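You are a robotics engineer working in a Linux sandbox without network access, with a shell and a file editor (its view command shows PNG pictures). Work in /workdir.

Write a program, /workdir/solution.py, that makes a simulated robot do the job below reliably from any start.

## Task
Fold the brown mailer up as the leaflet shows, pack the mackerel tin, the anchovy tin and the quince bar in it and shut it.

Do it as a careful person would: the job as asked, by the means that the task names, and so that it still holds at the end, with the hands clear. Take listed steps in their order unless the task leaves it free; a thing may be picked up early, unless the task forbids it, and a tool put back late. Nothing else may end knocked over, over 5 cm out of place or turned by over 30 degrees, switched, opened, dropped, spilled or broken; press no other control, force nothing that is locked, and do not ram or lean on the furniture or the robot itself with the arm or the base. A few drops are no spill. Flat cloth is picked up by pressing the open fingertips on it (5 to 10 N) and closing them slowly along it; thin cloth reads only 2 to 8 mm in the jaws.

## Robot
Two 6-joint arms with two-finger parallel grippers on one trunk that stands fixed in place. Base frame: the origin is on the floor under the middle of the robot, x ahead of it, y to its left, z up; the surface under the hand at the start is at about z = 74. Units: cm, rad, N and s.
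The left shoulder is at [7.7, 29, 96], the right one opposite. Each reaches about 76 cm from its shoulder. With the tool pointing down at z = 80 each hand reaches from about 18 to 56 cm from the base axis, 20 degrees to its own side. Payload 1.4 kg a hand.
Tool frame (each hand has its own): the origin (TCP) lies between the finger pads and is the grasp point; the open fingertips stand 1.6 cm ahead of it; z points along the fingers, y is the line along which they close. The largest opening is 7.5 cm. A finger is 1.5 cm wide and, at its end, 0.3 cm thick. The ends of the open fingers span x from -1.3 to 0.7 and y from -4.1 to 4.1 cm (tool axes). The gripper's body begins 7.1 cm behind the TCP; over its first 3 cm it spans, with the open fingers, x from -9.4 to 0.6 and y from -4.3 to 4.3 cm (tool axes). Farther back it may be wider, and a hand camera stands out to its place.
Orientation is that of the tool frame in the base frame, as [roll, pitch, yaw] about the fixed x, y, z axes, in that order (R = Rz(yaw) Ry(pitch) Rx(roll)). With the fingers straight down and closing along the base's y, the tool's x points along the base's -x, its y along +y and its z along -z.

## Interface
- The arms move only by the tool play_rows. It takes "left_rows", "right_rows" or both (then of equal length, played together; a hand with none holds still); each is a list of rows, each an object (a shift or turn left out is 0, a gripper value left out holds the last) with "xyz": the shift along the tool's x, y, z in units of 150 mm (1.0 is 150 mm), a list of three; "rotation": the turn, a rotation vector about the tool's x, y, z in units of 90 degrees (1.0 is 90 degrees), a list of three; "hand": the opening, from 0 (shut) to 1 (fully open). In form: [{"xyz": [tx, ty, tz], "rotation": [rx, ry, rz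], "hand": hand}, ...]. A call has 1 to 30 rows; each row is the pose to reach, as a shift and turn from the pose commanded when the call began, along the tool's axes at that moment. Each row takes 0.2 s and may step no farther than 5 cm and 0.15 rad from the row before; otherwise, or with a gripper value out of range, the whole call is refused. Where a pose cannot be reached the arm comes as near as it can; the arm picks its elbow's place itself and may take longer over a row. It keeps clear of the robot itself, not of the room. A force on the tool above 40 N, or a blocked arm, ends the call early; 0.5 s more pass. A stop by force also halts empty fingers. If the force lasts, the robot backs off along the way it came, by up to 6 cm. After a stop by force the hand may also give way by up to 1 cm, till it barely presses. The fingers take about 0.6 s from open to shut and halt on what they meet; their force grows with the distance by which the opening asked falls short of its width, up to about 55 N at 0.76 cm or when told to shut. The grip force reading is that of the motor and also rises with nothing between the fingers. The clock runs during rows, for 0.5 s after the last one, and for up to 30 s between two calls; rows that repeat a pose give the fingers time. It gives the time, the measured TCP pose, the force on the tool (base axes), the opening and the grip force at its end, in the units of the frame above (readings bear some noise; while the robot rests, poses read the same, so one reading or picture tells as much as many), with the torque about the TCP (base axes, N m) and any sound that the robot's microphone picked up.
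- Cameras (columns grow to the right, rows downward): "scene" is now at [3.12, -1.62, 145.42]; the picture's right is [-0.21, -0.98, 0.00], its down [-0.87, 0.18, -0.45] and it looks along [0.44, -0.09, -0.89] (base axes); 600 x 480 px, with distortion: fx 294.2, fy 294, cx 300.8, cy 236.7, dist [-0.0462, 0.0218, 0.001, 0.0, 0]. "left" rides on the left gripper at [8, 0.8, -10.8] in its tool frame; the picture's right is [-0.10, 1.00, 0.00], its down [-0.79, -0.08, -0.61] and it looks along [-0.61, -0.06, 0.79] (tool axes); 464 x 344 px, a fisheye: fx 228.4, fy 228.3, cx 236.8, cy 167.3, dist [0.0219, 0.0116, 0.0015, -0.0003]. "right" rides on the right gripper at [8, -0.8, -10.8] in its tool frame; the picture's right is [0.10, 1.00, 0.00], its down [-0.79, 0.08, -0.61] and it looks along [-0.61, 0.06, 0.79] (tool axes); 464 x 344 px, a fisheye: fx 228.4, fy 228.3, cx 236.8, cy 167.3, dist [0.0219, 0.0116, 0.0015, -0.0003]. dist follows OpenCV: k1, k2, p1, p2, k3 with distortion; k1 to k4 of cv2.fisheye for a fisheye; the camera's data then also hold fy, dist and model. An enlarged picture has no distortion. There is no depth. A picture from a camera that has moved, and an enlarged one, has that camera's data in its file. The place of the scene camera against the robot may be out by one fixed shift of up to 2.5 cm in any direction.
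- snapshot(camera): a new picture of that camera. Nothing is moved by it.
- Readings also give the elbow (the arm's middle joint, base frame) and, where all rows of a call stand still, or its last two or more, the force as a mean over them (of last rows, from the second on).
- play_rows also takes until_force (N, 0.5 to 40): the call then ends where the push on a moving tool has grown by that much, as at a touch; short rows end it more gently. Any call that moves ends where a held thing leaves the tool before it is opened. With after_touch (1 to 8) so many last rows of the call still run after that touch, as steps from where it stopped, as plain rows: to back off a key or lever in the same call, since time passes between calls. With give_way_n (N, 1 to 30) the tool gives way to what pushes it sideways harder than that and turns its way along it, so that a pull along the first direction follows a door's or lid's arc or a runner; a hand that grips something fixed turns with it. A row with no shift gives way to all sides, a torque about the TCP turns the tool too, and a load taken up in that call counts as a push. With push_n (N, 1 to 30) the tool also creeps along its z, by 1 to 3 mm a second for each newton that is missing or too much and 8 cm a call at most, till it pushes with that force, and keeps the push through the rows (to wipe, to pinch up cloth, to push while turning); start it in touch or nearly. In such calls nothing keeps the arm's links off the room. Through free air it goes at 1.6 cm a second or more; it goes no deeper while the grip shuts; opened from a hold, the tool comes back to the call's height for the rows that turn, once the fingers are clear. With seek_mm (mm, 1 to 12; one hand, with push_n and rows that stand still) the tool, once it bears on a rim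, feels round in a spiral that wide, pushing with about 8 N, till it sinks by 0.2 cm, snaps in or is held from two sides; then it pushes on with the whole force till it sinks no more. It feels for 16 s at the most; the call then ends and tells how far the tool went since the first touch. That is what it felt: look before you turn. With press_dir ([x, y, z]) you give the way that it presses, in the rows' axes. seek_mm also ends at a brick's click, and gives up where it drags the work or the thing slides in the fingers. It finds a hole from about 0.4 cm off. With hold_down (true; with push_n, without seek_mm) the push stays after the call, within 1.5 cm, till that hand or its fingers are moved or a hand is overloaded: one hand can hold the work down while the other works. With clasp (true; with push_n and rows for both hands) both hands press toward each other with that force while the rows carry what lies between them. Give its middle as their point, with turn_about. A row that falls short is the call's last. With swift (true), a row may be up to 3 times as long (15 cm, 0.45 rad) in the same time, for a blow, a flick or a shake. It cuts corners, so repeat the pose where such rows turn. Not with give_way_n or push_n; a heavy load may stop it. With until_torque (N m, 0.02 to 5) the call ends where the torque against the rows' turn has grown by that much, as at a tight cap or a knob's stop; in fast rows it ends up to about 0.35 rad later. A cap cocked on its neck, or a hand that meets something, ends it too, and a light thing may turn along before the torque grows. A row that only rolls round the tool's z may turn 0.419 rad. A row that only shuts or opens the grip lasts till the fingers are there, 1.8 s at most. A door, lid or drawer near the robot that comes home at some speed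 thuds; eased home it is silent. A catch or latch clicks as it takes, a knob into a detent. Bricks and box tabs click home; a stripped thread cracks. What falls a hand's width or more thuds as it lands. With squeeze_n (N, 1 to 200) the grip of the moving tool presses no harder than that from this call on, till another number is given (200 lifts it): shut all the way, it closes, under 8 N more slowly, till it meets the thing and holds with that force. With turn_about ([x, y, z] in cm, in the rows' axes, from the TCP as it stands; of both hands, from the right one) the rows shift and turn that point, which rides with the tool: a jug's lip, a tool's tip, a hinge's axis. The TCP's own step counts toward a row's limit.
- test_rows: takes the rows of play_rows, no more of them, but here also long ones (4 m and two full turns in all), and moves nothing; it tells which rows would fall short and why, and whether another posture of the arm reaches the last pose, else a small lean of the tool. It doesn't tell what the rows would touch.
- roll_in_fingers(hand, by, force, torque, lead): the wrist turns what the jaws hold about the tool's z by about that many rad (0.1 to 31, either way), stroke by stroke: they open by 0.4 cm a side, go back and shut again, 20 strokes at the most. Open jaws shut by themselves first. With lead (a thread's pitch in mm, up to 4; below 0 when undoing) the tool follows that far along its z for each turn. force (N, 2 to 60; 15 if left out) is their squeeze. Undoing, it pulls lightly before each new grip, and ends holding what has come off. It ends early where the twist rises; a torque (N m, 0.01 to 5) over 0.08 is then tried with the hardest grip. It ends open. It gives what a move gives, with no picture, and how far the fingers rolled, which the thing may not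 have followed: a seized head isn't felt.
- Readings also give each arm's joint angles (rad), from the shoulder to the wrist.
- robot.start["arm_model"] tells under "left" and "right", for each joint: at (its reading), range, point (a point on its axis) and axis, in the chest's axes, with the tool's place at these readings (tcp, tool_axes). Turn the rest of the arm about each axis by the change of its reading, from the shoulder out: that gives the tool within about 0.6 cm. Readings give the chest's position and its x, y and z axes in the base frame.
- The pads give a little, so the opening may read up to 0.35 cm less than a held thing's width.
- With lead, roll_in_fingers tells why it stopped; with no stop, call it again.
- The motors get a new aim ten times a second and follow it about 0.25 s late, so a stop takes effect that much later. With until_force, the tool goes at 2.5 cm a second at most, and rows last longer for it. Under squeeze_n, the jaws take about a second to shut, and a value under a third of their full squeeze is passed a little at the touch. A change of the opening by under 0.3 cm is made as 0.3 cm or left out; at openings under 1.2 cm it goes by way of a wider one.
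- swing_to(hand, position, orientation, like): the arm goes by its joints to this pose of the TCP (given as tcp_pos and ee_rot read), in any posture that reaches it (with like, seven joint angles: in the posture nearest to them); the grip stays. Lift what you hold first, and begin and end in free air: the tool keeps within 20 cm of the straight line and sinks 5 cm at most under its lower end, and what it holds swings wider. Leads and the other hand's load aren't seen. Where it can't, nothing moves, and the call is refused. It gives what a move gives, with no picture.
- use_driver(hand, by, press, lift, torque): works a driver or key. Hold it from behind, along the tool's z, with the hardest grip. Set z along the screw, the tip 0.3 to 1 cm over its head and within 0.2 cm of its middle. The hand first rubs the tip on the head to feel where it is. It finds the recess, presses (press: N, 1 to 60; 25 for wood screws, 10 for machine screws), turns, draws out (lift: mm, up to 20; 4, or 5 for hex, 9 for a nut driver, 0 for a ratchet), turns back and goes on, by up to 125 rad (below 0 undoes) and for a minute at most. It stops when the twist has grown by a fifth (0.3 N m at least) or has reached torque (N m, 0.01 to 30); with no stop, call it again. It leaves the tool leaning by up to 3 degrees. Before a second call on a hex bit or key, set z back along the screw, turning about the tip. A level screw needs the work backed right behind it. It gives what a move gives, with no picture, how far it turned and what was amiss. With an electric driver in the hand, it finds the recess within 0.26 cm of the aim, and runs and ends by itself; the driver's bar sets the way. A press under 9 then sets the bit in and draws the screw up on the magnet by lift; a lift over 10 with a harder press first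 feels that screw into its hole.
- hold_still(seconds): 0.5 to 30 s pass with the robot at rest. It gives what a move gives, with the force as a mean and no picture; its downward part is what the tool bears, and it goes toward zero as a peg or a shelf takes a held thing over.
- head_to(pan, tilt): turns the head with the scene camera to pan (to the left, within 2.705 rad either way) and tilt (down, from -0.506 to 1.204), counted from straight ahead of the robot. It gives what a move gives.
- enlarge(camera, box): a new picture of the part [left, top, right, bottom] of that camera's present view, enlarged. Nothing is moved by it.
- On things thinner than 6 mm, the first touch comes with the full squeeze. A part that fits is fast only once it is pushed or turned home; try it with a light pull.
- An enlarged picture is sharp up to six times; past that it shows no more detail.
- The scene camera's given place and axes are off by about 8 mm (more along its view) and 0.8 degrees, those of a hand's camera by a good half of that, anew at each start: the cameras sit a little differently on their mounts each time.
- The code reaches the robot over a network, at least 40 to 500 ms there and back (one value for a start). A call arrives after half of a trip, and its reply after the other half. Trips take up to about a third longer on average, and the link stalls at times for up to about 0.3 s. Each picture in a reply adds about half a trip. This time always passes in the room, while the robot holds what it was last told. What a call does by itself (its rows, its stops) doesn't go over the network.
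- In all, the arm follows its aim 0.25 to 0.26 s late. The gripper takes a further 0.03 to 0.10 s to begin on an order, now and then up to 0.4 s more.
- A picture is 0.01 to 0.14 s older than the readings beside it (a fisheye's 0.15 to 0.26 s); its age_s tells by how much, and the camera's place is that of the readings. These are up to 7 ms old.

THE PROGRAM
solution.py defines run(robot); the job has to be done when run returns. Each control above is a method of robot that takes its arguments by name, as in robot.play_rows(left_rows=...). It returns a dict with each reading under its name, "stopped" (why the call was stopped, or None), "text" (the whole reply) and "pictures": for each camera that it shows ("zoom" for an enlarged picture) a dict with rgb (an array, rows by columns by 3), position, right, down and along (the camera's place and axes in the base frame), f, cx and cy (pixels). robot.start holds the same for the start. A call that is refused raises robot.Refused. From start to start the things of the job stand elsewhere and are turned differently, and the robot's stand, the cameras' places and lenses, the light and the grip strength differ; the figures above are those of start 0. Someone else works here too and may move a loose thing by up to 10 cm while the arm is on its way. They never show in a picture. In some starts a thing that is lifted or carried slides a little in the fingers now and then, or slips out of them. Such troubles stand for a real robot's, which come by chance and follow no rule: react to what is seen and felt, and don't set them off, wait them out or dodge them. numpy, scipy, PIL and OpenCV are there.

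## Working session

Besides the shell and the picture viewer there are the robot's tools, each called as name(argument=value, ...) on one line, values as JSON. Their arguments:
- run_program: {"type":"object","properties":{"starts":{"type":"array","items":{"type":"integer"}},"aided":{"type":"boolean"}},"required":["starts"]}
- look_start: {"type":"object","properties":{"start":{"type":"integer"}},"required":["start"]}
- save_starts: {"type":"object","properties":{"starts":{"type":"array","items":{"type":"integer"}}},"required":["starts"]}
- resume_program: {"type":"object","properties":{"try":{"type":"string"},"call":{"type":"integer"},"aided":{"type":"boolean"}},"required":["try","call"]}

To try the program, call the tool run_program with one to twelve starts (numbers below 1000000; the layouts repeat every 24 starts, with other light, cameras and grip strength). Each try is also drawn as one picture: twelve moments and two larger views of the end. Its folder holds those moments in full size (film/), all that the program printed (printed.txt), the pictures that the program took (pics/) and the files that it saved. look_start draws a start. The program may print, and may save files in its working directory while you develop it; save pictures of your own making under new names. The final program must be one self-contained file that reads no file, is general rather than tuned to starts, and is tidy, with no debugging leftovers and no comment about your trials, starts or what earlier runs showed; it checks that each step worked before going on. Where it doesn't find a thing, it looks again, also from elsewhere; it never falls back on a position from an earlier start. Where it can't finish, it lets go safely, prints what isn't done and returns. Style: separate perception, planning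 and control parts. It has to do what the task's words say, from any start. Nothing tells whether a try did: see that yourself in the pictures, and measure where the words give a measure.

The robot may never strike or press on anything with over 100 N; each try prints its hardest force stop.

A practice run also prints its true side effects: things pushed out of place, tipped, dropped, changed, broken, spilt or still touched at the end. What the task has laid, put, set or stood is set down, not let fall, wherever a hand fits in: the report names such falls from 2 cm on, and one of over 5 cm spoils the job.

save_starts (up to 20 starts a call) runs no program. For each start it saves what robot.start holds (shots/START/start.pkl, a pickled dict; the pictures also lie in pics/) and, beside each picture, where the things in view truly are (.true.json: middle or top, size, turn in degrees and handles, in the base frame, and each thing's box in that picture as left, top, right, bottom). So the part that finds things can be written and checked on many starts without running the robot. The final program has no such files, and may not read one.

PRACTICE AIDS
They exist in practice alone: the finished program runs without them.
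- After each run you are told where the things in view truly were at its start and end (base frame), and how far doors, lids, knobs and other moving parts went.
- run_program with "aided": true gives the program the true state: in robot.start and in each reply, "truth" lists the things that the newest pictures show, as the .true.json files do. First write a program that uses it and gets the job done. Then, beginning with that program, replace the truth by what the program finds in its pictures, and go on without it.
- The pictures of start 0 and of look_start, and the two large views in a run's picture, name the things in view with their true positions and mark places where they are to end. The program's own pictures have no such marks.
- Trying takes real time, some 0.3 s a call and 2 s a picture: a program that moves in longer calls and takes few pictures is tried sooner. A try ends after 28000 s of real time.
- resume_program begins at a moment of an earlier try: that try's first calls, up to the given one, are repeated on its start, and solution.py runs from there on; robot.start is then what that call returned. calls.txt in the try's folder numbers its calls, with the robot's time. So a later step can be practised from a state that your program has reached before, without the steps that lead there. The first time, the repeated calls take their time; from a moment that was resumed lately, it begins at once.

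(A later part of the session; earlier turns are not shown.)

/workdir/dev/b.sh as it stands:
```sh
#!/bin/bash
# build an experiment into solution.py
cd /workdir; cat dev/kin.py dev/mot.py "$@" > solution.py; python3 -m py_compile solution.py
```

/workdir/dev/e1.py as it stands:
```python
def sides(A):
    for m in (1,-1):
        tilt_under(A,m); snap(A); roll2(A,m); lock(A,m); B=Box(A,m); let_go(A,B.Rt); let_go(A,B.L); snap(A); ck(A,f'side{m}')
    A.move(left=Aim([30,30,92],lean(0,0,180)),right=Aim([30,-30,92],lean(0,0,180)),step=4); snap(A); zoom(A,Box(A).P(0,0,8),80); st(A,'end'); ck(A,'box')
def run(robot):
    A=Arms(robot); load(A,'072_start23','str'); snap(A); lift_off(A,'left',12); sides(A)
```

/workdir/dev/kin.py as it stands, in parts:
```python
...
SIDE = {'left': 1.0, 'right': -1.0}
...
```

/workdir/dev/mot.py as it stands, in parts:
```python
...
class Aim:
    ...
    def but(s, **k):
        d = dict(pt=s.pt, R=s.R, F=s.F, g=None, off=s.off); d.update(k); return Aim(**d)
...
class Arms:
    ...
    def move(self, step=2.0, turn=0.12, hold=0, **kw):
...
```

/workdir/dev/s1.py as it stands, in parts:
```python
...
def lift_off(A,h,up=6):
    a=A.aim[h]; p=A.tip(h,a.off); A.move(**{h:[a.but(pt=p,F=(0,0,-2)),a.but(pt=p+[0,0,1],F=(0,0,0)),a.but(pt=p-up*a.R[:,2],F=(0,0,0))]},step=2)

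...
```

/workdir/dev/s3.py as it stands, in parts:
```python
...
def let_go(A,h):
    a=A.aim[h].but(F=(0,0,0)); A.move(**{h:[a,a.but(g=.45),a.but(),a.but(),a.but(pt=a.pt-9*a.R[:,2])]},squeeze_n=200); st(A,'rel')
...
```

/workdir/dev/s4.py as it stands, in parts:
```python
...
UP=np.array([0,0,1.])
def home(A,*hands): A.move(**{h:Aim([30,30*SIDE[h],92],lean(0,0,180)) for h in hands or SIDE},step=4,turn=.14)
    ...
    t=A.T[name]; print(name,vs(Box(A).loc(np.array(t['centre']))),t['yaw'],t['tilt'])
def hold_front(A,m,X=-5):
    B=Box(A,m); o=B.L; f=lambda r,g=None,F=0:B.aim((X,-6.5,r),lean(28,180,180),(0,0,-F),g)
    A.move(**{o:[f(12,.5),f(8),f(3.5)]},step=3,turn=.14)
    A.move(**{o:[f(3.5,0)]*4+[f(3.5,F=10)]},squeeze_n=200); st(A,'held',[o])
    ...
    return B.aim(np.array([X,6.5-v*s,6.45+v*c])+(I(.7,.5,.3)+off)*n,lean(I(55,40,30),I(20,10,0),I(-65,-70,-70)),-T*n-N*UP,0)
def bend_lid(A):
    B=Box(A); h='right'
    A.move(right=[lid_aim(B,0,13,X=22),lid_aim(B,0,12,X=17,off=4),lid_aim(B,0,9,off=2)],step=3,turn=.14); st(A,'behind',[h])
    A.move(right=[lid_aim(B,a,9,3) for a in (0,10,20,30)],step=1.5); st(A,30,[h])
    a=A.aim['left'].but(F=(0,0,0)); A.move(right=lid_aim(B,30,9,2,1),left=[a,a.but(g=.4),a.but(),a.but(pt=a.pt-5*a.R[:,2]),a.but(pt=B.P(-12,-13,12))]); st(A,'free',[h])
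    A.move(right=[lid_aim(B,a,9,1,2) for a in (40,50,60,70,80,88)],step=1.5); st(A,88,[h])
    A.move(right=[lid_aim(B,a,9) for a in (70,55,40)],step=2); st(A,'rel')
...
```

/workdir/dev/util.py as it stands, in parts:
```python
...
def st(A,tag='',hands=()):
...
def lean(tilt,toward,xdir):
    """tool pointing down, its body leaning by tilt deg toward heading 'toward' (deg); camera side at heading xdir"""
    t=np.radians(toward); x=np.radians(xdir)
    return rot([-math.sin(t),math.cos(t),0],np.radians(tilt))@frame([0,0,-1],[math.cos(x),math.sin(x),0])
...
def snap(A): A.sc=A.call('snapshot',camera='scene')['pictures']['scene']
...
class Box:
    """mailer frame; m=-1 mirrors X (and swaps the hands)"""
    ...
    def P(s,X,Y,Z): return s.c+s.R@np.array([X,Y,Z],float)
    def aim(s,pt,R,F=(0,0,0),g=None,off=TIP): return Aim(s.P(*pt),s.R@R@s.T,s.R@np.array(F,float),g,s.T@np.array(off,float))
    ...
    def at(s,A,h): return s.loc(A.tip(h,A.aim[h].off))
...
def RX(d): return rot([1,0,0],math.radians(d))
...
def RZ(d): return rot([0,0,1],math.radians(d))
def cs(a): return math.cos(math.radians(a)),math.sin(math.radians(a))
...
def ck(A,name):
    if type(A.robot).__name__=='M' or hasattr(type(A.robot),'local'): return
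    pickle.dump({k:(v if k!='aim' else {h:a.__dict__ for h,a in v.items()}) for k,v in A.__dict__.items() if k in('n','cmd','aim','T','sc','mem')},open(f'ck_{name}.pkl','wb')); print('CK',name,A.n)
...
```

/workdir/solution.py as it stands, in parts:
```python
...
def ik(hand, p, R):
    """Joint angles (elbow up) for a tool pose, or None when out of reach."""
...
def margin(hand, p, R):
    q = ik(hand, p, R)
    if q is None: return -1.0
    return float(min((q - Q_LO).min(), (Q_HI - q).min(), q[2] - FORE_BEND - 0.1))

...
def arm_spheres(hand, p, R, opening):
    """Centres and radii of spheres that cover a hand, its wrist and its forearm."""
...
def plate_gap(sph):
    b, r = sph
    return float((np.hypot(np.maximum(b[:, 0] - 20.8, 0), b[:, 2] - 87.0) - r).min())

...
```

```bash
cd /workdir; cat dev/model.py dev/sim.py tmp/t3.py tmp/t2.py tmp/t1.py
```

```text
TABLE, CARD = 74.0, 0.3

def mailer_panels():
    """name: (parent, a point of the crease, the crease's axis, outline), all on the flat blank."""
    def both(half): return half + [(-x, y) for x, y in half[::-1]]
    panels = {
        'base': (None, (0, 0), (1, 0), both([(10.33, -6.4), (10.33, 6.4)])),
        'front': ('base', (0, -6.4), (-1, 0), both([(10, -12.66), (10, -6.4)])),
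        'back': ('base', (0, 6.4), (1, 0), both([(10, 6.4), (10, 12.69)])),
        'lid': ('back', (0, 12.69), (1, 0), both([(9.2, 12.69), (9.2, 25.13)])),
        'flap': ('lid', (0, 25.13), (1, 0), both([(8.8, 25.13), (8.8, 29.2), (8.3, 30.5), (7, 31)])),
    }
    ear = [(10, 6.75), (15.95, 6.75), (15.95, 11), (13.4, 12.3), (10, 12.5)]
    wing = [(9.2, 13), (11.3, 13.5), (13.05, 14.7), (14.25, 16.5), (14.65, 18.6), (14.65, 22.8), (9.2, 24.7)]
    for side, m in (('right', 1), ('left', -1)):
        for name, parent, outline in (
                ('front ear', 'front', [(x, -y) for x, y in ear[::-1]]), ('back ear', 'back', ear), ('wing', 'lid', wing),
                ('outer', 'base', [(10.33, -6.55), (16.63, -6.55), (16.63, 6.55), (10.33, 6.55)]),
                ('top', side + ' outer', [(16.63, -6.55), (17.3, -6.55), (17.3, 6.55), (16.63, 6.55)]),
                ('inner', side + ' top', [(17.3, -6.15), (23.5, -5.85), (23.5, 5.85), (17.3, 6.15)])):
            panels[f'{side} {name}'] = (parent, (m * outline[0][0], 0), (0, -m), [(m * x, y) for x, y in outline[::m]])
    return panels
PANELS = mailer_panels()
"""Local MuJoCo copy of the cell (approximate). Robot(seed,pose,angles) emulates the robot interface."""
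import sys,math,json,copy,numpy as np,mujoco,cv2
from scipy.spatial import ConvexHull
exec(open('/workdir/dev/kin.py').read()); exec(open('/workdir/dev/model.py').read())
TRUE={'front':'front wall','back':'back wall','lid':'lid','flap':'tuck flap'}
for s_ in('left','right'): TRUE.update({s_+' front ear':s_+' front ear',s_+' back ear':s_+' back ear',s_+' wing':s_+' lid wing',s_+' outer':s_+' outer wall',s_+' top':s_+' wall top',s_+' inner':s_+' inner wall'})
ITEMS={'mackerel tin':((10,5.4,2),.13,(40,140,60)),'anchovy tin':((10,4.6,1.8),.07,(200,50,40)),'quince bar':((9.6,4.4,1.8),.09,(220,190,40))}
def v(a,k=.01): return ' '.join(f'{x*k:.6g}' for x in np.ravel(a))
def layout(n):
    out={}
    for cam in('scene','left','right'):
        d=json.load(open(f'/workdir/shots/{n%24}/pics/000_{cam}.true.json')); 
        for t in (d if isinstance(d,list) else d['things']):
            if t['name'] in ITEMS or t['name']=='brown mailer': out[t['name']]=(*t['centre'][:2],t['yaw'])
    for k,p in (('mackerel tin',(60,45,20)),('anchovy tin',(40,48,70)),('quince bar',(45,-45,0))): out.setdefault(k,p)
    return out
def collision_outline(n):
    o=np.array(PANELS[n][3],float)
    if n.endswith(('outer','top')): o[:,1]=np.clip(o[:,1],-6.55,6.55)
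    if n.endswith('ear'): o[:,1]=np.sign(o[:,1])*np.maximum(abs(o[:,1]),6.75)
    if n.endswith('outer'): o[:,0]=np.sign(o[:,0])*np.where(abs(o[:,0])<11,10.16,abs(o[:,0])-.1)
    if n.endswith('inner'): o[:,0]=np.sign(o[:,0])*np.clip(abs(o[:,0]),17.4,23.42)
    if n=='base': o[:,0]=np.clip(o[:,0],-9.9,9.9)
    if n in('front','back'): o[:,1]=np.sign(o[:,1])*np.minimum(abs(o[:,1]),12.6)
    return o
def build(rng,mu):
    assets=[]; act=[]
    def mesh(name,pts): assets.append(f'<mesh name="{name}" vertex="{v(pts)}"/>'); return f'type="mesh" mesh="{name}" name="{name}"'
    def panel(n):
        par,pt,ax,_=PANELS[n]; o=collision_outline(n)-pt; pp=PANELS[par][1] if par else (0,0)
        j='<freejoint name="box"/>' if not par else f'<joint name="{n}" axis="{ax[0]} {ax[1]} 0" armature="3e-5" damping="{.00025*hinge_len(n)}" solreffriction=".004 1" solimpfriction=".999 .9999 .001" range="-175 178" solreflimit=".004 1" solimplimit=".99 .999 .001"/>'
        g=mesh(n,[(x,y,z) for x,y in o for z in(-.149,.149)])
        return f'<body name="{n}" pos="{v([pt[0]-pp[0],pt[1]-pp[1],0])}">{j}<geom {g} density="170" friction=".45" rgba=".8 .63 .42 1"/>'+''.join(panel(c) for c in PANELS if PANELS[c][0]==n)+'</body>'
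    def arm(h):
        s=SIDE[h]; c=2 if s>0 else 4; G=f'contype="{c}" conaffinity="1" rgba=".3 .3 .32 1"'; fr=np.array([.5,1,1,.09,.09,.09])*rng.uniform(.8,1.25,6)
        J=lambda i,ax,ref=0:f'<joint name="{h}{i}" axis="{v(ax,1)}" ref="{ref}" armature="{.03 if i<3 else .003}" damping="{5 if i<3 else .7}" frictionloss="{fr[i]}" solreffriction=".004 1" solimpfriction=".999 .9999 .001"/>'
        for i in range(6): act.append(f'<position name="{h}{i}" joint="{h}{i}" kp="{80 if i<3 else 10}"/>')
        F=''
        for k in(1,-1):
            tip=[(.5,0,1.6),(-.6,0,1.6),(.5,.25,1.6),(-.6,.25,1.6),(.6,0,-1.4),(-3.5,0,-1.4),(.6,.75,-1.4),(-3.5,.5,-1.4)]
            mid=[(.6,0,-1.4),(-3.5,0,-1.4),(.6,.75,-1.4),(-3.5,.5,-1.4),(.6,0.1,-5.6),(.6,2.3,-5.6),(-7.5,.1,-5.6),(-7.5,1.6,-5.6)]
            F+=f'<body name="{h}f{k}" gravcomp="1"><joint name="{h}f{k}" type="slide" axis="0 {k} 0" range="0 .0376" armature="1" damping="150"/>'
            for nm,P in(('tip',tip),('mid',mid)): F+=f'<geom {mesh(f"{h} {nm}{k}",np.array(P)*[1,k,1])} {G} mass=".02" friction="{mu}" priority="1"/>'
            F+=f'<geom name="{h} root{k}" type="box" pos="{v([-4.35,k*1.25,-6.35])}" size="{v([4.95,1.15,.75])}" {G} mass=".02"/></body>'
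        act.append(f'<position name="{h}g" joint="{h}f1" kp="29000" forcerange="-110 110"/>')
        return f'''<body pos="{v([6,30*s,96])}" gravcomp="1">{J(0,[0,0,-s])}<geom size=".03" mass=".5" contype="0" conaffinity="0" group="3"/>
<body pos=".02 0 0" gravcomp="1">{J(1,[0,1,0])}<geom name="{h} upper" type="capsule" fromto="0 0 0 0 0 .264" size=".03" mass="1.2" {G}/>
<body pos="0 0 .264" gravcomp="1">{J(2,[0,1,0])}<geom name="{h} fore" type="capsule" fromto="-.06 0 .025 -.06 0 .215" size=".033" mass="1" {G}/>
<body pos="{v([-FORE*math.sin(FORE_BEND),0,FORE*math.cos(FORE_BEND)])}" gravcomp="1">{J(3,[0,1,0])}<geom name="{h} wrist" size=".045" mass=".3" {G}/><geom name="{h} link" type="capsule" fromto="-.029 0 0 -.041 0 .074" size=".028" mass=".1" {G}/><geom name="{h} knob" type="capsule" fromto="-.009 0 .087 -.069 0 .087" size=".031" mass=".1" {G}/>
<body pos="0 0 {WRIST/100}" gravcomp="1">{J(4,[-s,0,0],90)}<geom size=".02" mass=".3" contype="0" conaffinity="0" group="3"/>
<body gravcomp="1">{J(5,[0,0,-s])}<geom size=".02" mass=".1" contype="0" conaffinity="0" group="3"/><body name="{h}" pos="{v([CRANK,0,HAND])}" quat="1 0 0 .001" gravcomp="1">
<geom name="{h} body" type="box" pos="{v([-4.4,0,-8.15])}" size="{v([4.7,4.3,1.05])}" mass=".2" {G}/><geom name="{h} motor" type="cylinder" fromto="{v([-4.4,0,-9.2,-4.4,0,-18])}" size=".029" mass=".3" {G}/>
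<geom name="{h} cam" type="box" pos="{v([8,.8*s,-10.8])}" size=".012 .012 .012" mass=".02" {G}/><geom name="{h} stalk" type="capsule" fromto="{v([8,.8*s,-10.8,-1,0,-11.3])}" size=".007" mass=".02" {G}/>{F}'''+'</body>'*7
    W=panel('base')+arm('left')+arm('right')
    for n,(sz,m,col) in ITEMS.items(): W+=f'<body name="{n}"><freejoint name="{n}"/><geom name="{n}" type="box" size="{v(sz,.005)}" mass="{m}" friction=".45" rgba="{v(col,1/255)} 1"/></body>'
    return f'''<mujoco><option timestep=".002" integrator="implicitfast" cone="elliptic" impratio="10"><flag multiccd="enable"/></option>
<default><geom solref=".004 1" solimp=".99 .999 .0003"/></default><asset>{''.join(assets)}</asset><worldbody>
<geom name="table" type="plane" pos="0 0 .74" size="2 2 .1" friction=".5" group="3"/><geom name="plate" type="box" pos="0 0 .87" size=".208 .5 .004" group="3"/>{W}</worldbody>
<equality>{''.join(f'<joint joint1="{h}f1" joint2="{h}f-1" solref=".004 1" solimp=".99 .999 .001"/>' for h in SIDE)}</equality><actuator>{''.join(act)}</actuator></mujoco>'''
def hinge_len(n): return 20 if n in('front','back') else 18 if n in('lid','flap') else 5.8 if n.endswith('ear') else 11.7 if n.endswith('wing') else 13.1 if n.endswith('top') else 12.3 if n.endswith('inner') else 12.8
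class Robot:
    local=True; gap=.5
    class Refused(Exception): pass
    def __init__(s,seed=0,pose=None,bent={},err=1.,items=None,latched=()):
        rng=s.rng=np.random.default_rng(seed); s.mu=rng.uniform(.6,.9) if err else .7
        s.m=m=mujoco.MjModel.from_xml_string(build(rng,s.mu)); s.d=d=mujoco.MjData(m); s.err={}
        for h in SIDE:
            e=rng.normal(0,.2,3)*err; r=unit(rng.normal(size=3))*math.radians(rng.uniform(2,5))*err; s.err[h]=(e,r)
            m.body(h).pos[:]+=e/100; m.body(h).quat[:]=np.roll(Rot.from_rotvec(r).as_quat(),1)
        L=layout(seed); L.update(items or {})
        if pose is not None: L['brown mailer']=pose
        for n,p in L.items():
            a=math.radians(p[2])/2; d.joint('box' if n=='brown mailer' else n).qpos[:]=[p[0]/100,p[1]/100,.74+(ITEMS[n][0][2]/200+sum(p[3:])/100 if n in ITEMS else .0015),math.cos(a),0,0,math.sin(a)]
        s.N=list(TRUE); s.ji=np.array([m.joint(n).id for n in s.N]); s.qi=m.jnt_qposadr[s.ji]; s.di=m.jnt_dofadr[s.ji]
        s.len=np.array([hinge_len(n) for n in s.N])*(rng.uniform(.8,1.25) if err else 1)
        s.keep=np.array([.58 if PANELS[n][2][0] else .52 for n in s.N])+(rng.uniform(-.02,.02) if err else 0)
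        s.hi=np.zeros(len(s.N)); s.lo=s.hi.copy(); s.set=s.hi.copy(); s.latched=set(latched); s.sound=''
        for n,(top,now) in bent.items(): i=s.N.index(n); s.hi[i]=max(top,0); s.lo[i]=min(top,0); s.set[i]=np.sign(top)*s.keep[i]*(abs(top)-11); d.qpos[s.qi[i]]=math.radians(now)
        s.qa={h:np.array([m.joint(f'{h}{i}').qposadr[0] for i in range(6)]) for h in SIDE}; s.ca={h:m.actuator(h+'0').id for h in SIDE}
        s.cmd={h:(np.array([28,32*SIDE[h],97.]),frame([0,0,-1],[-1,0,0])) for h in SIDE}; s.q={h:ik(h,*s.cmd[h]) for h in SIDE}; s.g={h:1. for h in SIDE}
        for h in SIDE:
            d.qpos[s.qa[h]]=s.q[h]; d.ctrl[s.ca[h]+6]=.0375
            for k in(1,-1): d.joint(f'{h}f{k}').qpos=.0375
        s.hits={}; s.frames=[]; s.worst=0; s.run(.5); s.start=s.reply()
    def creases(s):
        m=s.m; a=np.degrees(s.d.qpos[s.qi]); s.hi=np.maximum(s.hi,a); s.lo=np.minimum(s.lo,a)
        top=np.maximum(np.maximum(s.hi,-s.lo),11); el=top-s.keep*(top-11); s.set=np.clip(s.set,a-el,a+el)
        M=s.len*(1.+.3*np.exp(-(top-11)/25))/100; k=M/np.radians(el); ref=s.set.copy()
        for h in SIDE:
            i=[s.N.index(f'{h} {p}') for p in('outer','top','inner')]
            if h not in s.latched and abs(a[i[0]]-90)<5 and a[i[1]]>70 and abs(a[i].sum()-270)<5: s.latched.add(h); s.sound='heard: click, click'
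            if h in s.latched: k[i]=3; ref[i]=(89.6,80.5,99)
        m.jnt_stiffness[s.ji]=k; m.qpos_spring[s.qi]=np.radians(ref); m.dof_frictionloss[s.di]=s.len*.0011
    def force(s,h):
        q=s.d.qpos[s.qa[h]]; J=lever(h,q,fk(h,q)[0])/100; A=np.hstack([J,chain(h,q)[0]])
        return -np.linalg.solve(A,np.array([80,80,80,10,10,10])*(s.d.ctrl[s.ca[h]:s.ca[h]+6]-q)-np.array([5,5,5,.7,.7,.7])*s.d.qvel[s.m.jnt_dofadr[[s.m.joint(f'{h}{i}').id for i in range(6)]]])[:3]
    def run(s,T,to={},g={}):
        n=max(1,round(T/.02)); q0=dict(s.q); d=s.d
        s.g.update(g)
        for i in range(1,n+1):
            for h in SIDE:
                c=s.ca[h]; d.ctrl[c:c+6]=q0[h]+(to.get(h,q0[h])-q0[h])*i/n; d.ctrl[c+6]+=min(.00125,max(-.00125,(s.g[h]*.0375 if s.g[h]>0 else -.003)-d.ctrl[c+6]))
            s.creases(); mujoco.mj_step(s.m,d,10)
        s.q.update(to); f=np.zeros(6); now={}
        for i,c in enumerate(d.contact):
            a,b=s.m.geom(c.geom1),s.m.geom(c.geom2)
            if a.name=='table' and b.contype[0]==1: continue
            mujoco.mj_contactForce(s.m,d,i,f); k=tuple(x.name for x in sorted((a,b),key=lambda x:-x.contype[0])); now[k]=now.get(k,0)+f[0]
        s.now=now
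        for k,x in now.items(): s.hits[k]=max(s.hits.get(k,0),x)
    def angles(s): return dict(zip(s.N,np.degrees(s.d.qpos[s.qi])))
    def place(s,n):
        b=s.d.body(n); return b.xpos*100,b.xmat.reshape(3,3).copy()
    def reply(s,text='',stopped=None):
        r={'text':text+'\n'+s.sound,'stopped':stopped,'clock':s.d.time,'truth':[],'pictures':{'scene':dict(position=np.array([3,0,145.]),along=np.array([.44,0,-.89]),right=np.array([0,-1,0]),down=np.array([-.89,0,-.44]),f=294,cx=300,cy=240)}}; s.sound=''
        for n in ['base',*ITEMS]:
            p,R=s.place(n); r['truth'].append({'name':'brown mailer' if n=='base' else n,'centre':list(p),'yaw':math.degrees(math.atan2(R[1,0],R[0,0])),'tilt':round(math.degrees(math.acos(min(1,R[2,2]))))})
        r['truth']+=[{'name':TRUE[n],'now':a} for n,a in s.angles().items()]
        for h in SIDE:
            p,R=fk(h,s.d.qpos[s.qa[h]]); r[h+'_tcp_pos']=list(p); r[h+'_ee_rot']=list(Rot.from_matrix(R).as_euler('xyz')); r[h+'_force']=list(s.force(h))
            r[h+'_grip_width']=round(max(0,s.d.joint(h+'f1').qpos[0]*200-.03),2); r[h+'_grasp_force']=abs(s.d.actuator(h+'g').force[0])/2
        return r
    def play_rows(s,squeeze_n=None,**k):
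        rows={h:k[h+'_rows'] for h in SIDE if h+'_rows' in k}; p0=dict(s.cmd); text=''; plan=[]; g=dict(s.g); cmd=dict(s.cmd)
        for i in range(len(next(iter(rows.values())))):
            to={}; new=dict(cmd); why=''
            for h,w in rows.items():
                p,R=p0[h]; w=w[i]; new[h]=(p+R@np.array(w['xyz'])*15,R@Rot.from_rotvec(np.array(w['rotation'])*np.pi/2).as_matrix()); g[h]=w.get('hand',g[h])
                b=rows[h][i-1] if i else {'xyz':[0]*3,'rotation':[0]*3}
                if np.linalg.norm(np.subtract(w['xyz'],b['xyz']))*15>5 or (Rot.from_rotvec(np.array(b['rotation'])*np.pi/2).inv()*Rot.from_rotvec(np.array(w['rotation'])*np.pi/2)).magnitude()>.15 or not 0<=g[h]<=1: raise s.Refused(f'row {i} too long')
                to[h]=ik(h,*new[h])
                if to[h] is None or (to[h]<Q_LO-.01).any() or (to[h]>Q_HI+.01).any(): why=f'{h} hand out of reach row {i} {new[h][0].round(1)} {None if to[h] is None else to[h].round(2)}'
            if not why:
                sp=[arm_spheres(h,*new[h],g[h]) for h in SIDE]
                if arm_gap(*sp)<s.gap: why=f'hand out of reach row {i}: would meet the other arm'
                if min(map(plate_gap,sp))<.5: why=f'hand out of reach row {i}: would meet the plate'
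            if why: text=text or why; to={}
            else: cmd=new
            plan.append((to,dict(g),cmd))
        for h in rows:
            if squeeze_n: s.m.actuator(h+'g').forcerange[:]=(-2*min(55,squeeze_n),110)
        for to,g,cmd in plan:
            still=all(abs(q-s.q[h]).max()<1e-6 for h,q in to.items()); dg=max(abs(g[h]-s.g[h]) for h in SIDE)
            s.run(max(.2,.6*dg+.1) if still else .2,to,g); s.cmd=cmd; f=max(np.linalg.norm(s.force(h)) for h in rows); s.worst=max(s.worst,f)
            if f>40: s.run(.5); return s.reply(text,f'force {f:.0f}')
        s.run(.3); return s.reply(text)
    def swing_to(s,hand,position,orientation,**k):
        c=(np.array(position),Rot.from_euler('xyz',orientation).as_matrix()); q=ik(hand,*c)
        if q is None: raise s.Refused('swing')
        s.run(2,{hand:q}); s.cmd[hand]=c; s.run(.3); return s.reply()
    def hold_still(s,seconds): s.run(seconds); return s.reply()
    def snapshot(s,**k): return s.reply()
    enlarge=head_to=snapshot
    def touched(s,least=.3,now=False):
        H=s.now if now else s.hits; sh=lambda n:n.replace('left ','l.').replace('right ','r.')
        t=' '.join(f'{sh(a)}>{sh(b)}:{f:.0f}' for (a,b),f in H.items() if f>least and (now or (s.m.geom(a).contype[0]>1 and 'tip' not in a and 'mid' not in a))); s.hits={}; return t
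    def view(s,tag='',az=200,el=35,at=None,scale=9,size=(400,320)):
        m,d=s.m,s.d; at=s.place('base')[0]+[0,0,6] if at is None else np.array(at,float); az,el=math.radians(az),math.radians(el)
        w=np.array([math.cos(az)*math.cos(el),math.sin(az)*math.cos(el),math.sin(el)]); r=np.array([-math.sin(az),math.cos(az),0]); C=np.array([r,-np.cross(w,r),w])
        im=np.full((size[1],size[0],3),225,np.uint8); Z=np.full(im.shape[:2],-1e9); ID=np.zeros(im.shape[:2],np.int16); light=unit([.3,-.5,.8])
        for i in range(m.ngeom):
            if m.geom_group[i]==3 or m.geom(i).name.endswith(('upper','fore')): continue
            t,z=m.geom_type[i],m.geom_size[i]; ring=np.array([(math.cos(a),math.sin(a),0) for a in np.arange(10)*math.pi/5])
            if t==7: k=m.geom_dataid[i]; P=m.mesh_vert[m.mesh_vertadr[k]:][:m.mesh_vertnum[k]]
            elif t==6: P=np.array([(a,b,c) for a in(1,-1) for b in(1,-1) for c in(1,-1)])*z
            elif t==5: P=np.vstack([ring*z[0]+[0,0,k*z[1]] for k in(1,-1)])
            else: P=np.vstack([ring*z[0]*c+[0,0,k*((z[1] if t==3 else 0)+z[0]*e)] for k in(1,-1) for c,e in((1,.01),(.7,.7),(.1,1))])
            P=((P@d.geom_xmat[i].reshape(3,3).T+d.geom_xpos[i])*100-at)@C.T*scale+[size[0]/2,size[1]/2,0]; H=ConvexHull(P)
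            for f,e in zip(H.simplices,H.equations):
                if e[2]<.02: continue
                k=np.zeros(Z.shape,np.uint8); cv2.fillConvexPoly(k,(P[f,:2]*16).astype(np.int32),1,shift=4); y,x=np.nonzero(k)
                zz=np.clip(-(e[0]*x+e[1]*y+e[3])/e[2],P[f,2].min(),P[f,2].max()); o=zz>Z[y,x]; y,x=y[o],x[o]; Z[y,x]=zz[o]; ID[y,x]=i; im[y,x]=np.clip(m.geom_rgba[i,:3]*(190+110*(e[:3]@light)),0,255)
        im[1:,1:][(ID[1:,1:]!=ID[:-1,1:])|(ID[1:,1:]!=ID[1:,:-1])]=30
        cv2.putText(im,str(tag),(3,14),0,.5,(0,0,200)); s.frames.append(im)
    def film(s,path='/workdir/tmp/m.png',cols=4):
        F=s.frames+[s.frames[0]*0]*(-len(s.frames)%cols); cv2.imwrite(path,np.vstack([np.hstack(F[i:i+cols]) for i in range(0,len(F),cols)])[...,::-1])
import sys,time; sys.path[:0]=['/workdir','/workdir/dev']
import sim,solution; from solution import *
b={'front':(160,88),'back':(160,88)}; b.update({f'{s} {e} ear':(165,90) for s in SIDE for e in('front','back')}); b.update({f'{s} {e}':(100,90) for s in SIDE for e in('outer','top','inner')})
r=sim.Robot(int(sys.argv[1]),(39,0,-90),b,err=float(sys.argv[2]),items={'mackerel tin':(39.4,3.3,0,.3),'anchovy tin':(39.4,-3.5,0,.3),'quince bar':(39.4,3.3,0,2.3)},latched=SIDE); A=Arms(r); t=time.time()
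snap(A); FILM.update(az=245,el=20,scale=8,size=(300,260),at=(38,0,85))
try: shut(A)
except Exception as e: print(repr(e))
r.frames=r.frames[7:]; r.film(cols=6)
import sys,time; sys.path[:0]=['/workdir','/workdir/dev']
import sim; from solution import *
r=sim.Robot(int(sys.argv[1]),err=0); FILM.update(az=200,el=20,scale=7,size=(330,280))
try: run(r)
except Exception as e: print(repr(e))
r.film(cols=6)
import sys,time; sys.path[:0]=['/workdir','/workdir/dev']
import sim,solution; from solution import *
b={'front':(160,86),'back':(160,86)}; b.update({f'{s} {e} ear':(165,86) for s in SIDE for e in('front','back')})
r=sim.Robot(int(sys.argv[1]),(39,0,-90),b,err=int(sys.argv[2]),items={'mackerel tin':(33,46,0),'anchovy tin':(45,48,0),'quince bar':(38,-42,0)}); A=Arms(r); t=time.time()
snap(A)
try: sides(A)
except Exception as e: print(repr(e))
```

View /workdir/tmp/leaf.png

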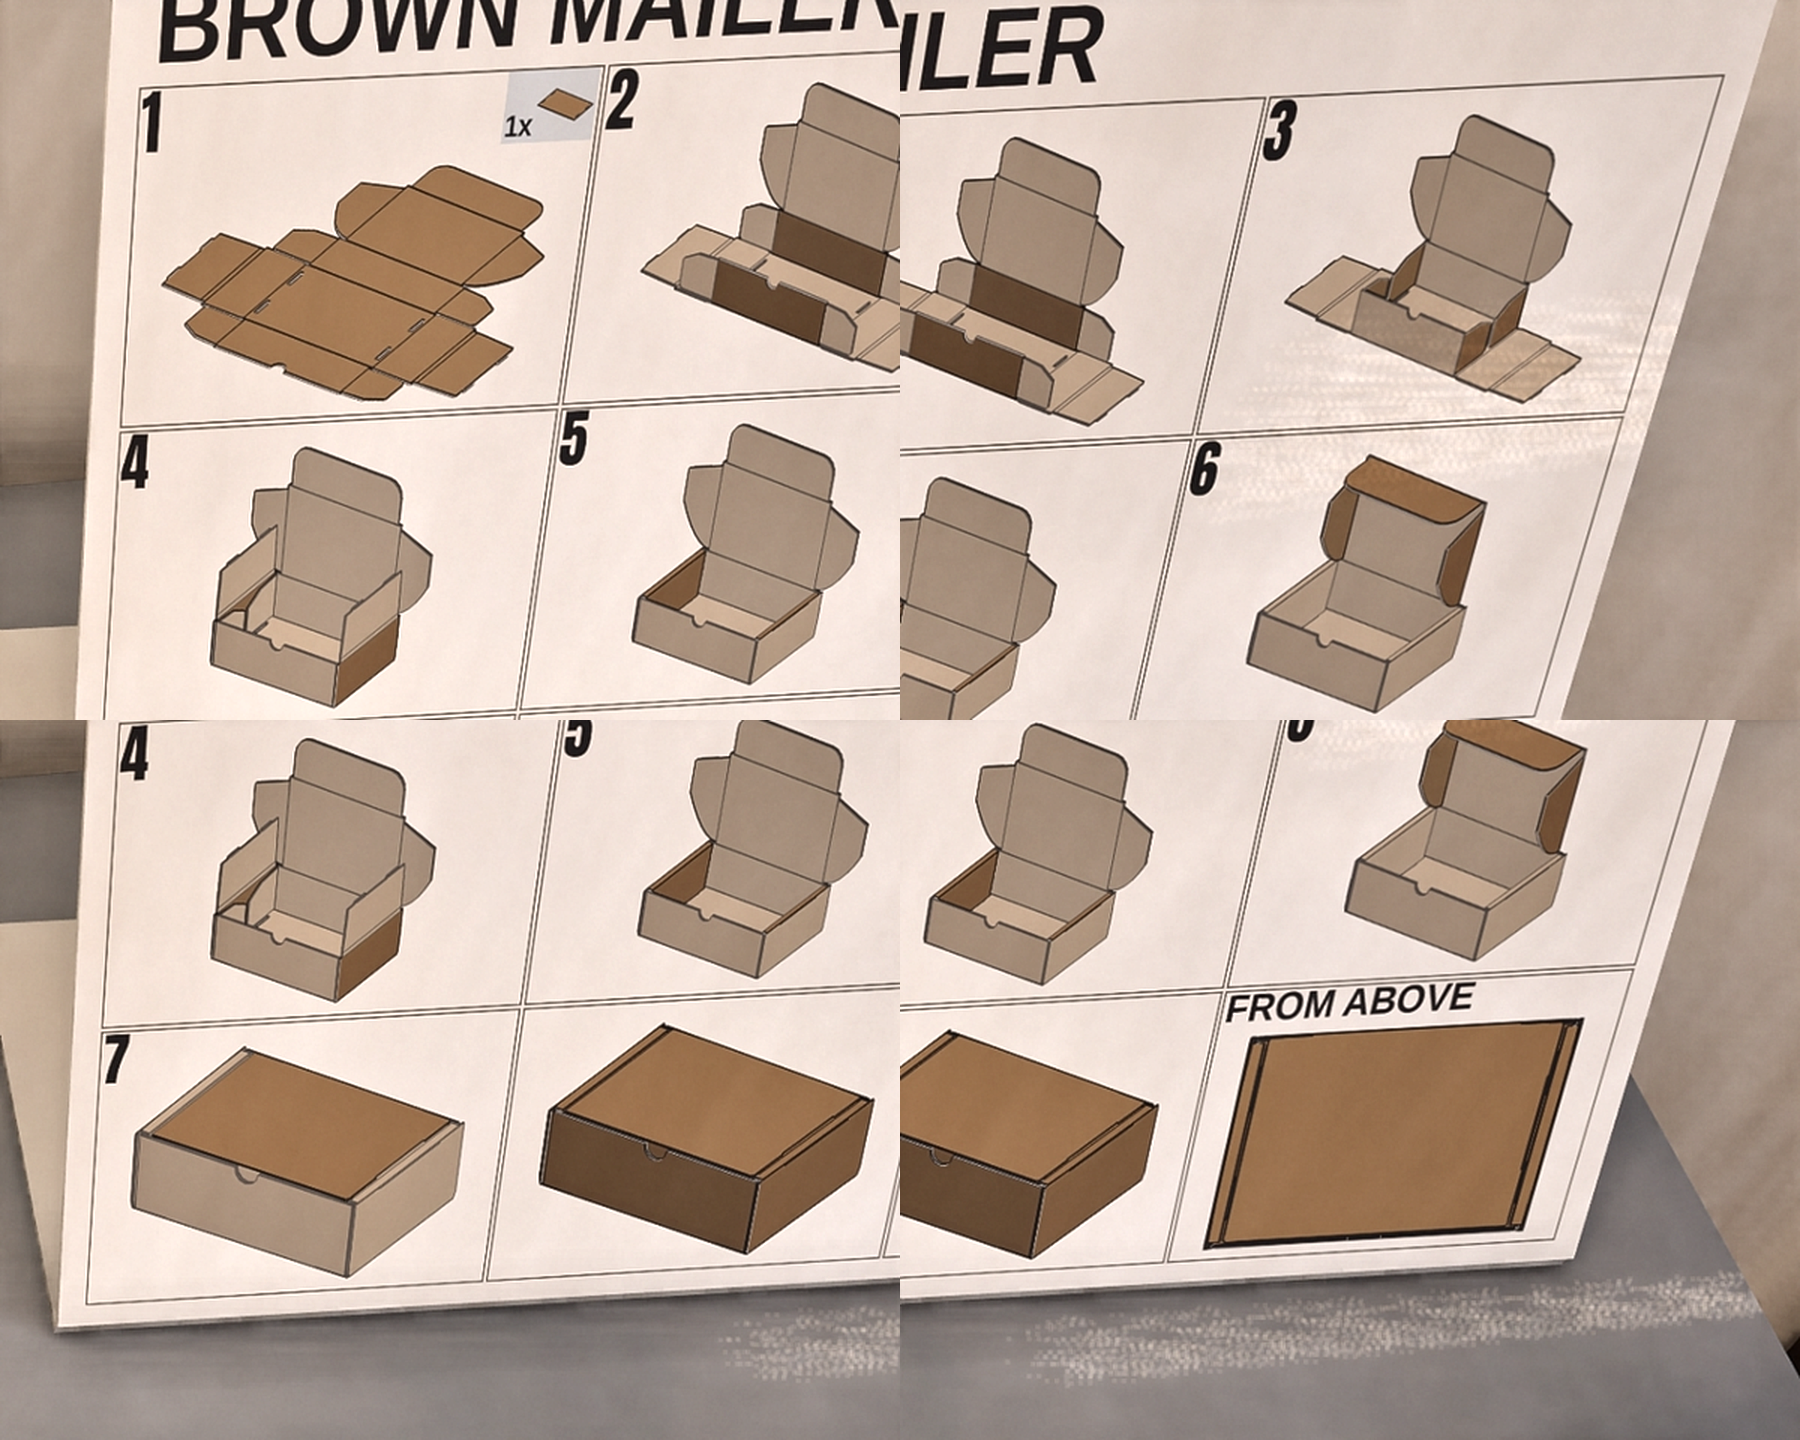

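```bash
cd /workdir; python3 - <<'E'
s=open('dev/s4.py').read()
a=s.index('def hold_front'); b=s.index('def bend_lid')
s=s[:a]+'''def hold_front(A,m,X=-2.5):
    B=Box(A,m); o=B.L; f=lambda r,g=None,F=0:B.aim((X,-6.5,r),lean(28,180,180),(0,0,-F),g)
    A.move(**{o:[f(12,.5),f(8),f(3.5)]},step=3,turn=.14)
    A.move(**{o:[f(3.5,0)]*4+[f(3.5,F=15)]},squeeze_n=200); st(A,'held',[o])
def wing(A,m):
    B=Box(A,m); h=B.Rt; R=lean(60,0,180)
    def f(e,T=0,r=4,z=11.5,g=None):
        c,s=cs(e); out=np.array([s,c,0]); w=np.interp(e,[0,60,100,150],[0,6,6,4]) if g is None else 7.5*g
        return B.aim(np.array([9.2+r*c,6.4-r*s,z])+.3*out,R,-T*out,w/7.5,(0,-w/2,1.6))
    A.move(**{h:[f(0,r=11,z=15),f(-20,r=9,z=13),f(-35)]},step=3,turn=.14); st(A,'behind',[h])
    for part in ((-15,0,20,40),(60,80,100),(115,130,145)):
        A.move(**{h:[f(e,3) for e in part]},step=1); st(A,part[-1],[h])
    A.move(**{h:[f(160,g=.25),f(180,g=0)]},hold=5,squeeze_n=20); st(A,'flat',[h])
    A.move(**{h:[f(160,g=.3),f(140,g=.6),f(120,g=.9),f(85,r=5,g=.9),f(45,r=9,z=14,g=.9)]},step=1.5,squeeze_n=200); st(A,'rel')
def lid_aim(B,a,v,T=0,N=0,X=5.5,off=0):
    c,s=cs(a); n=np.array([0,c,s]); I=lambda *w:np.interp(a,[0,45,90],w)
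    return B.aim(np.array([X,6.5-v*s,6.45+v*c])+(I(.7,.5,.3)+off)*n,lean(I(55,45,35),0,I(180,180,180)),-T*n-N*UP,0)
'''+s[b:]
open('dev/s4.py','w').write(s)
E
sed -i 's/r.frames=r.frames\[7:\]/r.frames=r.frames[-18:]/' tmp/t3.py
dev/b.sh dev/util.py dev/s[1-4].py dev/e1.py; time python3 tmp/t3.py 0 0
```

```text
3 held box 39.1,0.0,74.2 -90 t0 F=90 B=88 lfe=90 lbe=90 rfe=90 rbe=90 lo=90 lt=81 li=99 ro=90 rt=81 ri=99  |r 2.5,-6.4,3.9 F -1.2,0.5,-17.8 w0.26  
4 behind  |l -12.2,8.9,11.1 F -0.4,0.7,0.7  
5 40 B=91 Ld=8 lw=14  |l -12.7,4.8,11.0 F 2.5,-3.5,0.6 w3.94  
6 100 Ld=1 lw=95  |l -9.3,3.1,10.9 F 5.7,0.1,0.2 w5.97  
7 145 B=85 lw=132  |l -7.0,4.6,11.2 F 5.5,1.2,-0.5 w4.17  
8 flat B=89 lw=178  |l -6.9,6.5,11.4 F 8.0,1.4,-2.0 w0.43  
9 rel B=85 lw=96   
10 rel   
14 held  |l -2.3,-6.4,4.2 F 1.3,0.8,-19.0 w0.25  
15 behind  |r 12.2,8.9,11.0 F 0.3,0.8,0.7  
16 40 B=91 Ld=8 rw=15  |r 12.7,4.9,11.1 F -2.9,-3.1,0.5 w3.95  
17 100 Ld=1 rw=96  |r 9.3,3.1,11.0 F -5.9,0.4,-0.3 w5.97  
18 145 B=85 rw=135  |r 6.8,4.6,11.3 F -5.4,1.5,-0.8 w4.17  
19 flat B=90 rw=178  |r 6.0,6.3,11.4 F -5.2,1.3,-1.2 w0.38  
20 rel B=85 Ld=-1 rw=92   
21 behind  |r 5.4,9.2,15.3 F -0.2,0.9,-0.4  
22 30 box 39.0,-0.2,74.3 -91 t1 B=91 Ld=14 Tk=-7  |r 6.1,4.6,14.8 F -3.1,-4.9,-3.0  l.knob>flap:4
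23 free box 37.5,0.7,74.2 -100 t0 Ld=8 Tk=-1  |r 6.0,5.4,13.9 F -1.6,-1.8,-1.5  l.knob>flap:3
24 88 box 34.2,2.0,74.2 -112 t0 Tk=1  |r 6.0,6.5,7.6 F -3.2,-2.0,-5.3  r.cam>flap:2
25 rel box 33.5,2.1,74.2 -115 t0 Ld=3   
  !reach right [39.1 -6.7 87.9] [0.26 0.37 2.21 0.2  0.84 2.1 ]
  !reach right [38.  -6.6 87. ] [ 0.3   0.31  2.36 -0.    0.91  2.27]
  !reach right [37.  -6.5 86. ] [ 0.35  0.27  2.49 -0.19  0.99  2.43]
  !reach right [35.9 -6.4 85.1] [ 0.41  0.26  2.61 -0.36  1.09  2.59]
  # 27 right hand out of reach row 0 [39.1 -6.7 87.9] [0.26 0.37 2.21 0.2  0.84 2.1 ]
RuntimeError('None')
real	0m16.375s
user	0m16.098s
sys	0m0.145s
```

```bash
cd /workdir; python3 - <<'E'
s=open('dev/s4.py').read()
a=s.index('def wing')
s=s[:a]+'''def wing(A,m,stay=False):
    B=Box(A,m); h=B.Rt; R=lean(60,0,180)
    def f(e,T=0,r=4,z=None,g=None):
        c,s=cs(e); out=np.array([s,c,0]); w=np.interp(e,[0,60,100,150],[0,6,6,4]) if g is None else 7.5*g
        return B.aim(np.array([9.2+r*c,6.4-r*s,z or np.interp(e,[30,100],[12,14.7])])+.3*out,R,-T*out,w/7.5,(0,-w/2,1.6))
    A.move(**{h:[f(0,r=11,z=15),f(-20,r=9,z=13),f(-35)]},step=3,turn=.14); st(A,'behind',[h])
    for part in ((-15,0,20,40),(60,80,100),(115,130,145)):
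        A.move(**{h:[f(e,3) for e in part]},step=1); st(A,part[-1],[h])
    A.move(**{h:[f(160,r=3.5,g=.25),f(180,r=3,g=0)]},hold=5,squeeze_n=30); st(A,'flat',[h])
    if stay: return
    A.move(**{h:[f(160,r=3,g=.3),f(140,g=.6),f(120,g=.9),f(85,r=5,g=.9),f(45,r=9,g=.9)]},step=1.5,squeeze_n=200); st(A,'rel')
def tuck(A):
    B=Box(A); h='left'; X0,_,z0=B.at(A,'right'); v=z0-6.45
    def lid(a,N=6,g=None,X=X0,up=0):
        c,s=cs(a); return B.aim((X,6.4-v*s+up*c,6.45+v*c+up*s),RX(a)@lean(60,0,180),(0,0,-N),g)
    def f(ld,tk,r=3.6,T=0,X=-3,off=0,N=0):
        c,s=cs(ld); c2,s2=cs(ld+tk); n=np.array([0,c2,s2])
        return B.aim(np.array([X,6.4-12.44*s-r*s2,6.45+12.44*c+r*c2])+(.45+off)*n,RX((ld+tk-90)*.4)@lean(50,180,0),-T*n-N*UP,0)
    A.move(right=lid(0)); a=A.aim[h].but(F=(0,0,0))
    A.move(left=[a,a.but(g=.4),a.but(),a.but(pt=a.pt-5*a.R[:,2]),a.but(pt=B.P(-17,-8,14)),B.aim((-18,-5,18),lean(30,200,-90)),f(50,0,off=3,X=-15)],step=3,turn=.14); st(A,'free',[h])
    A.move(right=[lid(a) for a in (10,20,30,40,50)]); st(A,'lid',['right'])
    A.move(left=[f(50,0,off=3)],step=3)
    for part in ((0,15,30),(45,60,75),(90,105,115)):
        A.move(left=[f(50,tk,T=4.5) for tk in part],step=1); st(A,part[-1],SIDE)
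    for part in ((56,62),(68,75)):
        A.move(left=[f(a,115,3,4.5) for a in part],right=[lid(a) for a in part],step=1); st(A,part[-1],SIDE)
    A.move(left=[f(73,100,3),f(73,98,3,off=2),f(65,50,3,off=2),f(65,0,-1.5,off=2)],step=2); st(A,'off')
    A.move(left=f(75,0,-1.5,N=1),step=1)
    A.move(right=[lid(75,0),lid(75,0,.2,up=.5),lid(75,0,up=.5),lid(75,0,X=13,up=.5)],squeeze_n=200); st(A,'out')
    A.move(left=[f(a,0,-1.5,N=N) for a,N in((80,3),(85,5),(91,10))],step=1,hold=2); st(A,'shut',[h])
    lift_off(A,'left'); st(A,'end')
def shut(A):
    for m in (-1,1):
        hold_front(A,m); wing(A,m,m>0); B=Box(A,m)
        if m<0: let_go(A,B.L); home(A); snap(A)
        ck(A,f'wing{m}')
    tuck(A)
'''
open('dev/s4.py','w').write(s)
E
dev/b.sh dev/util.py dev/s[1-4].py dev/e1.py; time python3 tmp/t3.py 0 0
```

```text
3 held box 39.1,0.0,74.2 -90 t0 F=90 B=88 lfe=90 lbe=90 rfe=90 rbe=90 lo=90 lt=81 li=99 ro=90 rt=81 ri=99  |r 2.5,-6.4,3.9 F -1.2,0.5,-17.8 w0.26  
4 behind  |l -12.2,8.9,11.6 F -0.4,0.7,0.6  
5 40 B=91 Ld=8 lw=13  |l -12.7,4.8,11.6 F 2.5,-3.6,1.1 w3.94  
6 100 Ld=12 lw=11  |l -9.4,4.6,14.6 F 4.9,-3.5,-0.2 w5.94  r.knob>flap:1
7 145 Ld=10 lw=13  |l -6.9,5.4,15.1 F 5.5,-0.2,-1.2 w4.16  r.knob>flap:1 l.root1>l.wing:3
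8 flat Ld=2 lw=10  |l -7.0,6.9,15.5 F 4.5,-0.3,-2.1  l.root1>l.wing:6
9 rel box 38.8,0.2,74.2 -89 t0 B=86 lw=6   r.knob>flap:5
10 rel   
14 held  |l -2.2,-6.4,4.2 F 1.4,0.8,-19.1 w0.25  
15 behind  |r 12.2,8.9,11.5 F 0.3,0.8,0.6  
16 40 B=91 Ld=10 rw=12  |r 12.7,4.8,11.8 F -2.7,-3.2,0.8 w3.95  
17 100 Ld=12  |r 9.4,4.6,14.6 F -5.0,-3.3,-0.2 w5.94  l.knob>flap:1
18 145 Ld=10 rw=13  |r 6.9,5.4,15.2 F -5.6,0.2,-1.5 w4.16  r.root-1>r.wing:4
19 flat Ld=3 rw=8  |r 6.9,7.0,15.6 F -4.4,-0.4,-2.3  r.root-1>r.wing:6
22 free Ld=6  |l -14.9,-3.7,19.5 F -0.8,0.6,0.8  r.root-1>r.wing:19
23 lid box 38.1,0.7,74.2 -95 t0 Ld=41 lt=82 rt=86 ri=95 lw=-1 rw=6  |r 8.0,2.8,13.5 F -5.1,-0.5,-6.9  
  !reach left [35.3  4.4 94.4] [0.31 0.31 2.02 0.7  0.67 2.08]
  # 24 left hand out of reach row 3 [35.3  4.4 94.4] [0.31 0.31 2.02 0.7  0.67 2.08]
RuntimeError('None')
real	0m16.448s
user	0m15.758s
sys	0m0.187s
```

```bash
cd /workdir; python3 - <<'E'
s=open('dev/s4.py').read()
a=s.index('def wing'); b=s.index('def tuck')
s=s[:a]+'''def wing(A,m,stay=False):
    B=Box(A,m); h=B.Rt
    def f(e,T=0,r=4.1,z=10.9,g=None):
        c,s=cs(e); out=np.array([s,c,0]); w=np.interp(e,[0,60,100,150],[0,6,6,4]) if g is None else 7.5*g
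        return B.aim(np.array([9.2+r*c,6.4-r*s,z])+.3*out,RZ(np.interp(e,[40,120],[-22,0]))@lean(60,0,180),-T*out,w/7.5,(0,-w/2,1.6))
    A.move(**{h:[f(0,r=11,z=15),f(-25,r=9,z=13),f(-35,r=5.2)]},step=3,turn=.14); st(A,'behind',[h])
    for part in ((-5,10,25,40),(60,80,100),(115,130,145)):
        A.move(**{h:[f(e,np.interp(e,[40,80],[4.5,3])) for e in part]},step=1); st(A,part[-1],[h])
    A.move(**{h:[f(160,r=3.5,g=.25),f(180,r=2.5,g=0)]},hold=5,squeeze_n=30); st(A,'flat',[h])
    if stay:
        A.move(**{h:[f(175,r=3,g=.2)]*2+[f(175,r=3.5,z=15,g=.2),f(180,r=3,z=14.6,g=0)]},hold=4,squeeze_n=200); return st(A,'regrip',[h])
    A.move(**{h:[f(160,r=3,g=.3),f(140,g=.6),f(120,g=.9),f(85,r=5,g=.9),f(45,r=9,z=13,g=.9)]},step=1.5,squeeze_n=200); st(A,'rel')
'''+s[b:].replace("lean(50,180,0)","lean(50,180,180)").replace(",B.aim((-18,-5,18),lean(30,200,-90))","")
open('dev/s4.py','w').write(s)
E
dev/b.sh dev/util.py dev/s[1-4].py dev/e1.py; time python3 tmp/t3.py 0 0
```

```text
3 held box 39.1,0.0,74.2 -90 t0 F=90 B=88 lfe=90 lbe=90 rfe=90 rbe=90 lo=90 lt=81 li=99 ro=90 rt=81 ri=99  |r 2.5,-6.4,3.9 F -1.2,0.5,-17.8 w0.26  
  !reach left [49.1 18.5 87.8] [-0.11  0.61  2.04  0.06  0.59  2.08]
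  !reach left [48.7 16.6 86.8] [-0.05  0.62  2.09 -0.08  0.61  2.17]
  !reach left [48.3 14.6 85.7] [-0.    0.64  2.14 -0.21  0.64  2.25]
  # 4 left hand out of reach row 17 [49.1 18.5 87.8] [-0.11  0.61  2.04  0.06  0.59  2.08]
RuntimeError('None')
real	0m2.437s
user	0m2.560s
sys	0m0.047s
```

```bash
cd /workdir; cat > tmp/t.py <<'E'
import sys; sys.path[:0]=['/workdir']
from solution import *
B=Box(None,pose=(39,0,-90))
for tl,xd in((50,180),(60,180),(60,195),(70,180),(70,0),(65,0),(80,0)):
    o=[]
    for p,Q in(((13.3,8,10.9),RZ(-22)),((13.3,8,10.9),RZ(-10)),((9,3,10.9),RZ(0)),((6,6.4,10.9),RZ(0)),((6,6.4,14.5),RZ(0)),((6,0,11.5),RX(50)),((6,-1.3,8.5),RX(75))):
        a=B.aim(p,Q@lean(tl,0,xd)); q=ik('right',a.p,a.R); o.append(f"{margin('right',a.p,a.R):.2f}({q[3]:.1f},{q[4]:.1f},{q[5]:.1f})")
    print(tl,xd,*o,round(plate_gap(arm_spheres('right',a.p,a.R,0)),1))
E
python3 tmp/t.py
```

```text
50 180 -0.11(0.0,0.8,2.2) 0.21(0.4,0.7,1.8) 0.31(0.4,0.7,1.8) 0.21(0.4,0.7,1.8) 0.21(0.6,0.7,1.8) 0.27(-1.0,0.9,1.8) -0.34(-1.9,1.0,1.7) -2.8
60 180 -0.19(-0.3,0.6,2.3) 0.20(0.2,0.5,1.9) 0.32(0.3,0.5,1.7) 0.19(0.3,0.5,1.9) 0.19(0.4,0.5,1.9) 0.28(-1.1,0.7,1.8) -0.25(-1.8,0.7,1.7) 0.1
60 195 0.08(-0.2,0.6,2.0) 0.47(0.3,0.5,1.6) 0.49(0.4,0.5,1.5) 0.46(0.3,0.5,1.6) 0.46(0.4,0.5,1.6) 0.53(-1.0,0.7,1.5) -0.21(-1.7,0.7,1.4) 0.0
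70 180 -0.36(-0.6,0.5,2.4) 0.12(0.0,0.4,1.9) 0.30(0.2,0.4,1.8) 0.11(0.1,0.4,1.9) 0.11(0.2,0.4,1.9) 0.26(-1.1,0.5,1.8) -0.17(-1.7,0.5,1.7) 3.3
70 0 0.52(-0.4,0.6,-0.6) 0.37(0.1,0.4,-1.0) 0.34(0.2,0.4,-1.2) 0.37(0.1,0.4,-1.0) 0.37(0.2,0.4,-1.0) 0.33(-1.2,0.6,-1.2) -0.48(-2.0,0.7,-1.4) -4.1
65 0 0.60(-0.2,0.6,-0.7) 0.46(0.2,0.5,-1.1) 0.43(0.3,0.5,-1.2) 0.46(0.2,0.5,-1.1) 0.46(0.4,0.5,-1.1) 0.34(-1.1,0.8,-1.2) -0.50(-2.0,0.9,-1.4) -4.5
80 0 0.41(-0.9,0.4,-0.4) 0.21(-0.3,0.2,-0.8) 0.17(-0.1,0.2,-1.0) 0.21(-0.3,0.2,-0.8) 0.21(-0.2,0.2,-0.8) 0.16(-1.4,0.4,-1.2) -0.44(-2.0,0.4,-1.4) -1.8
```

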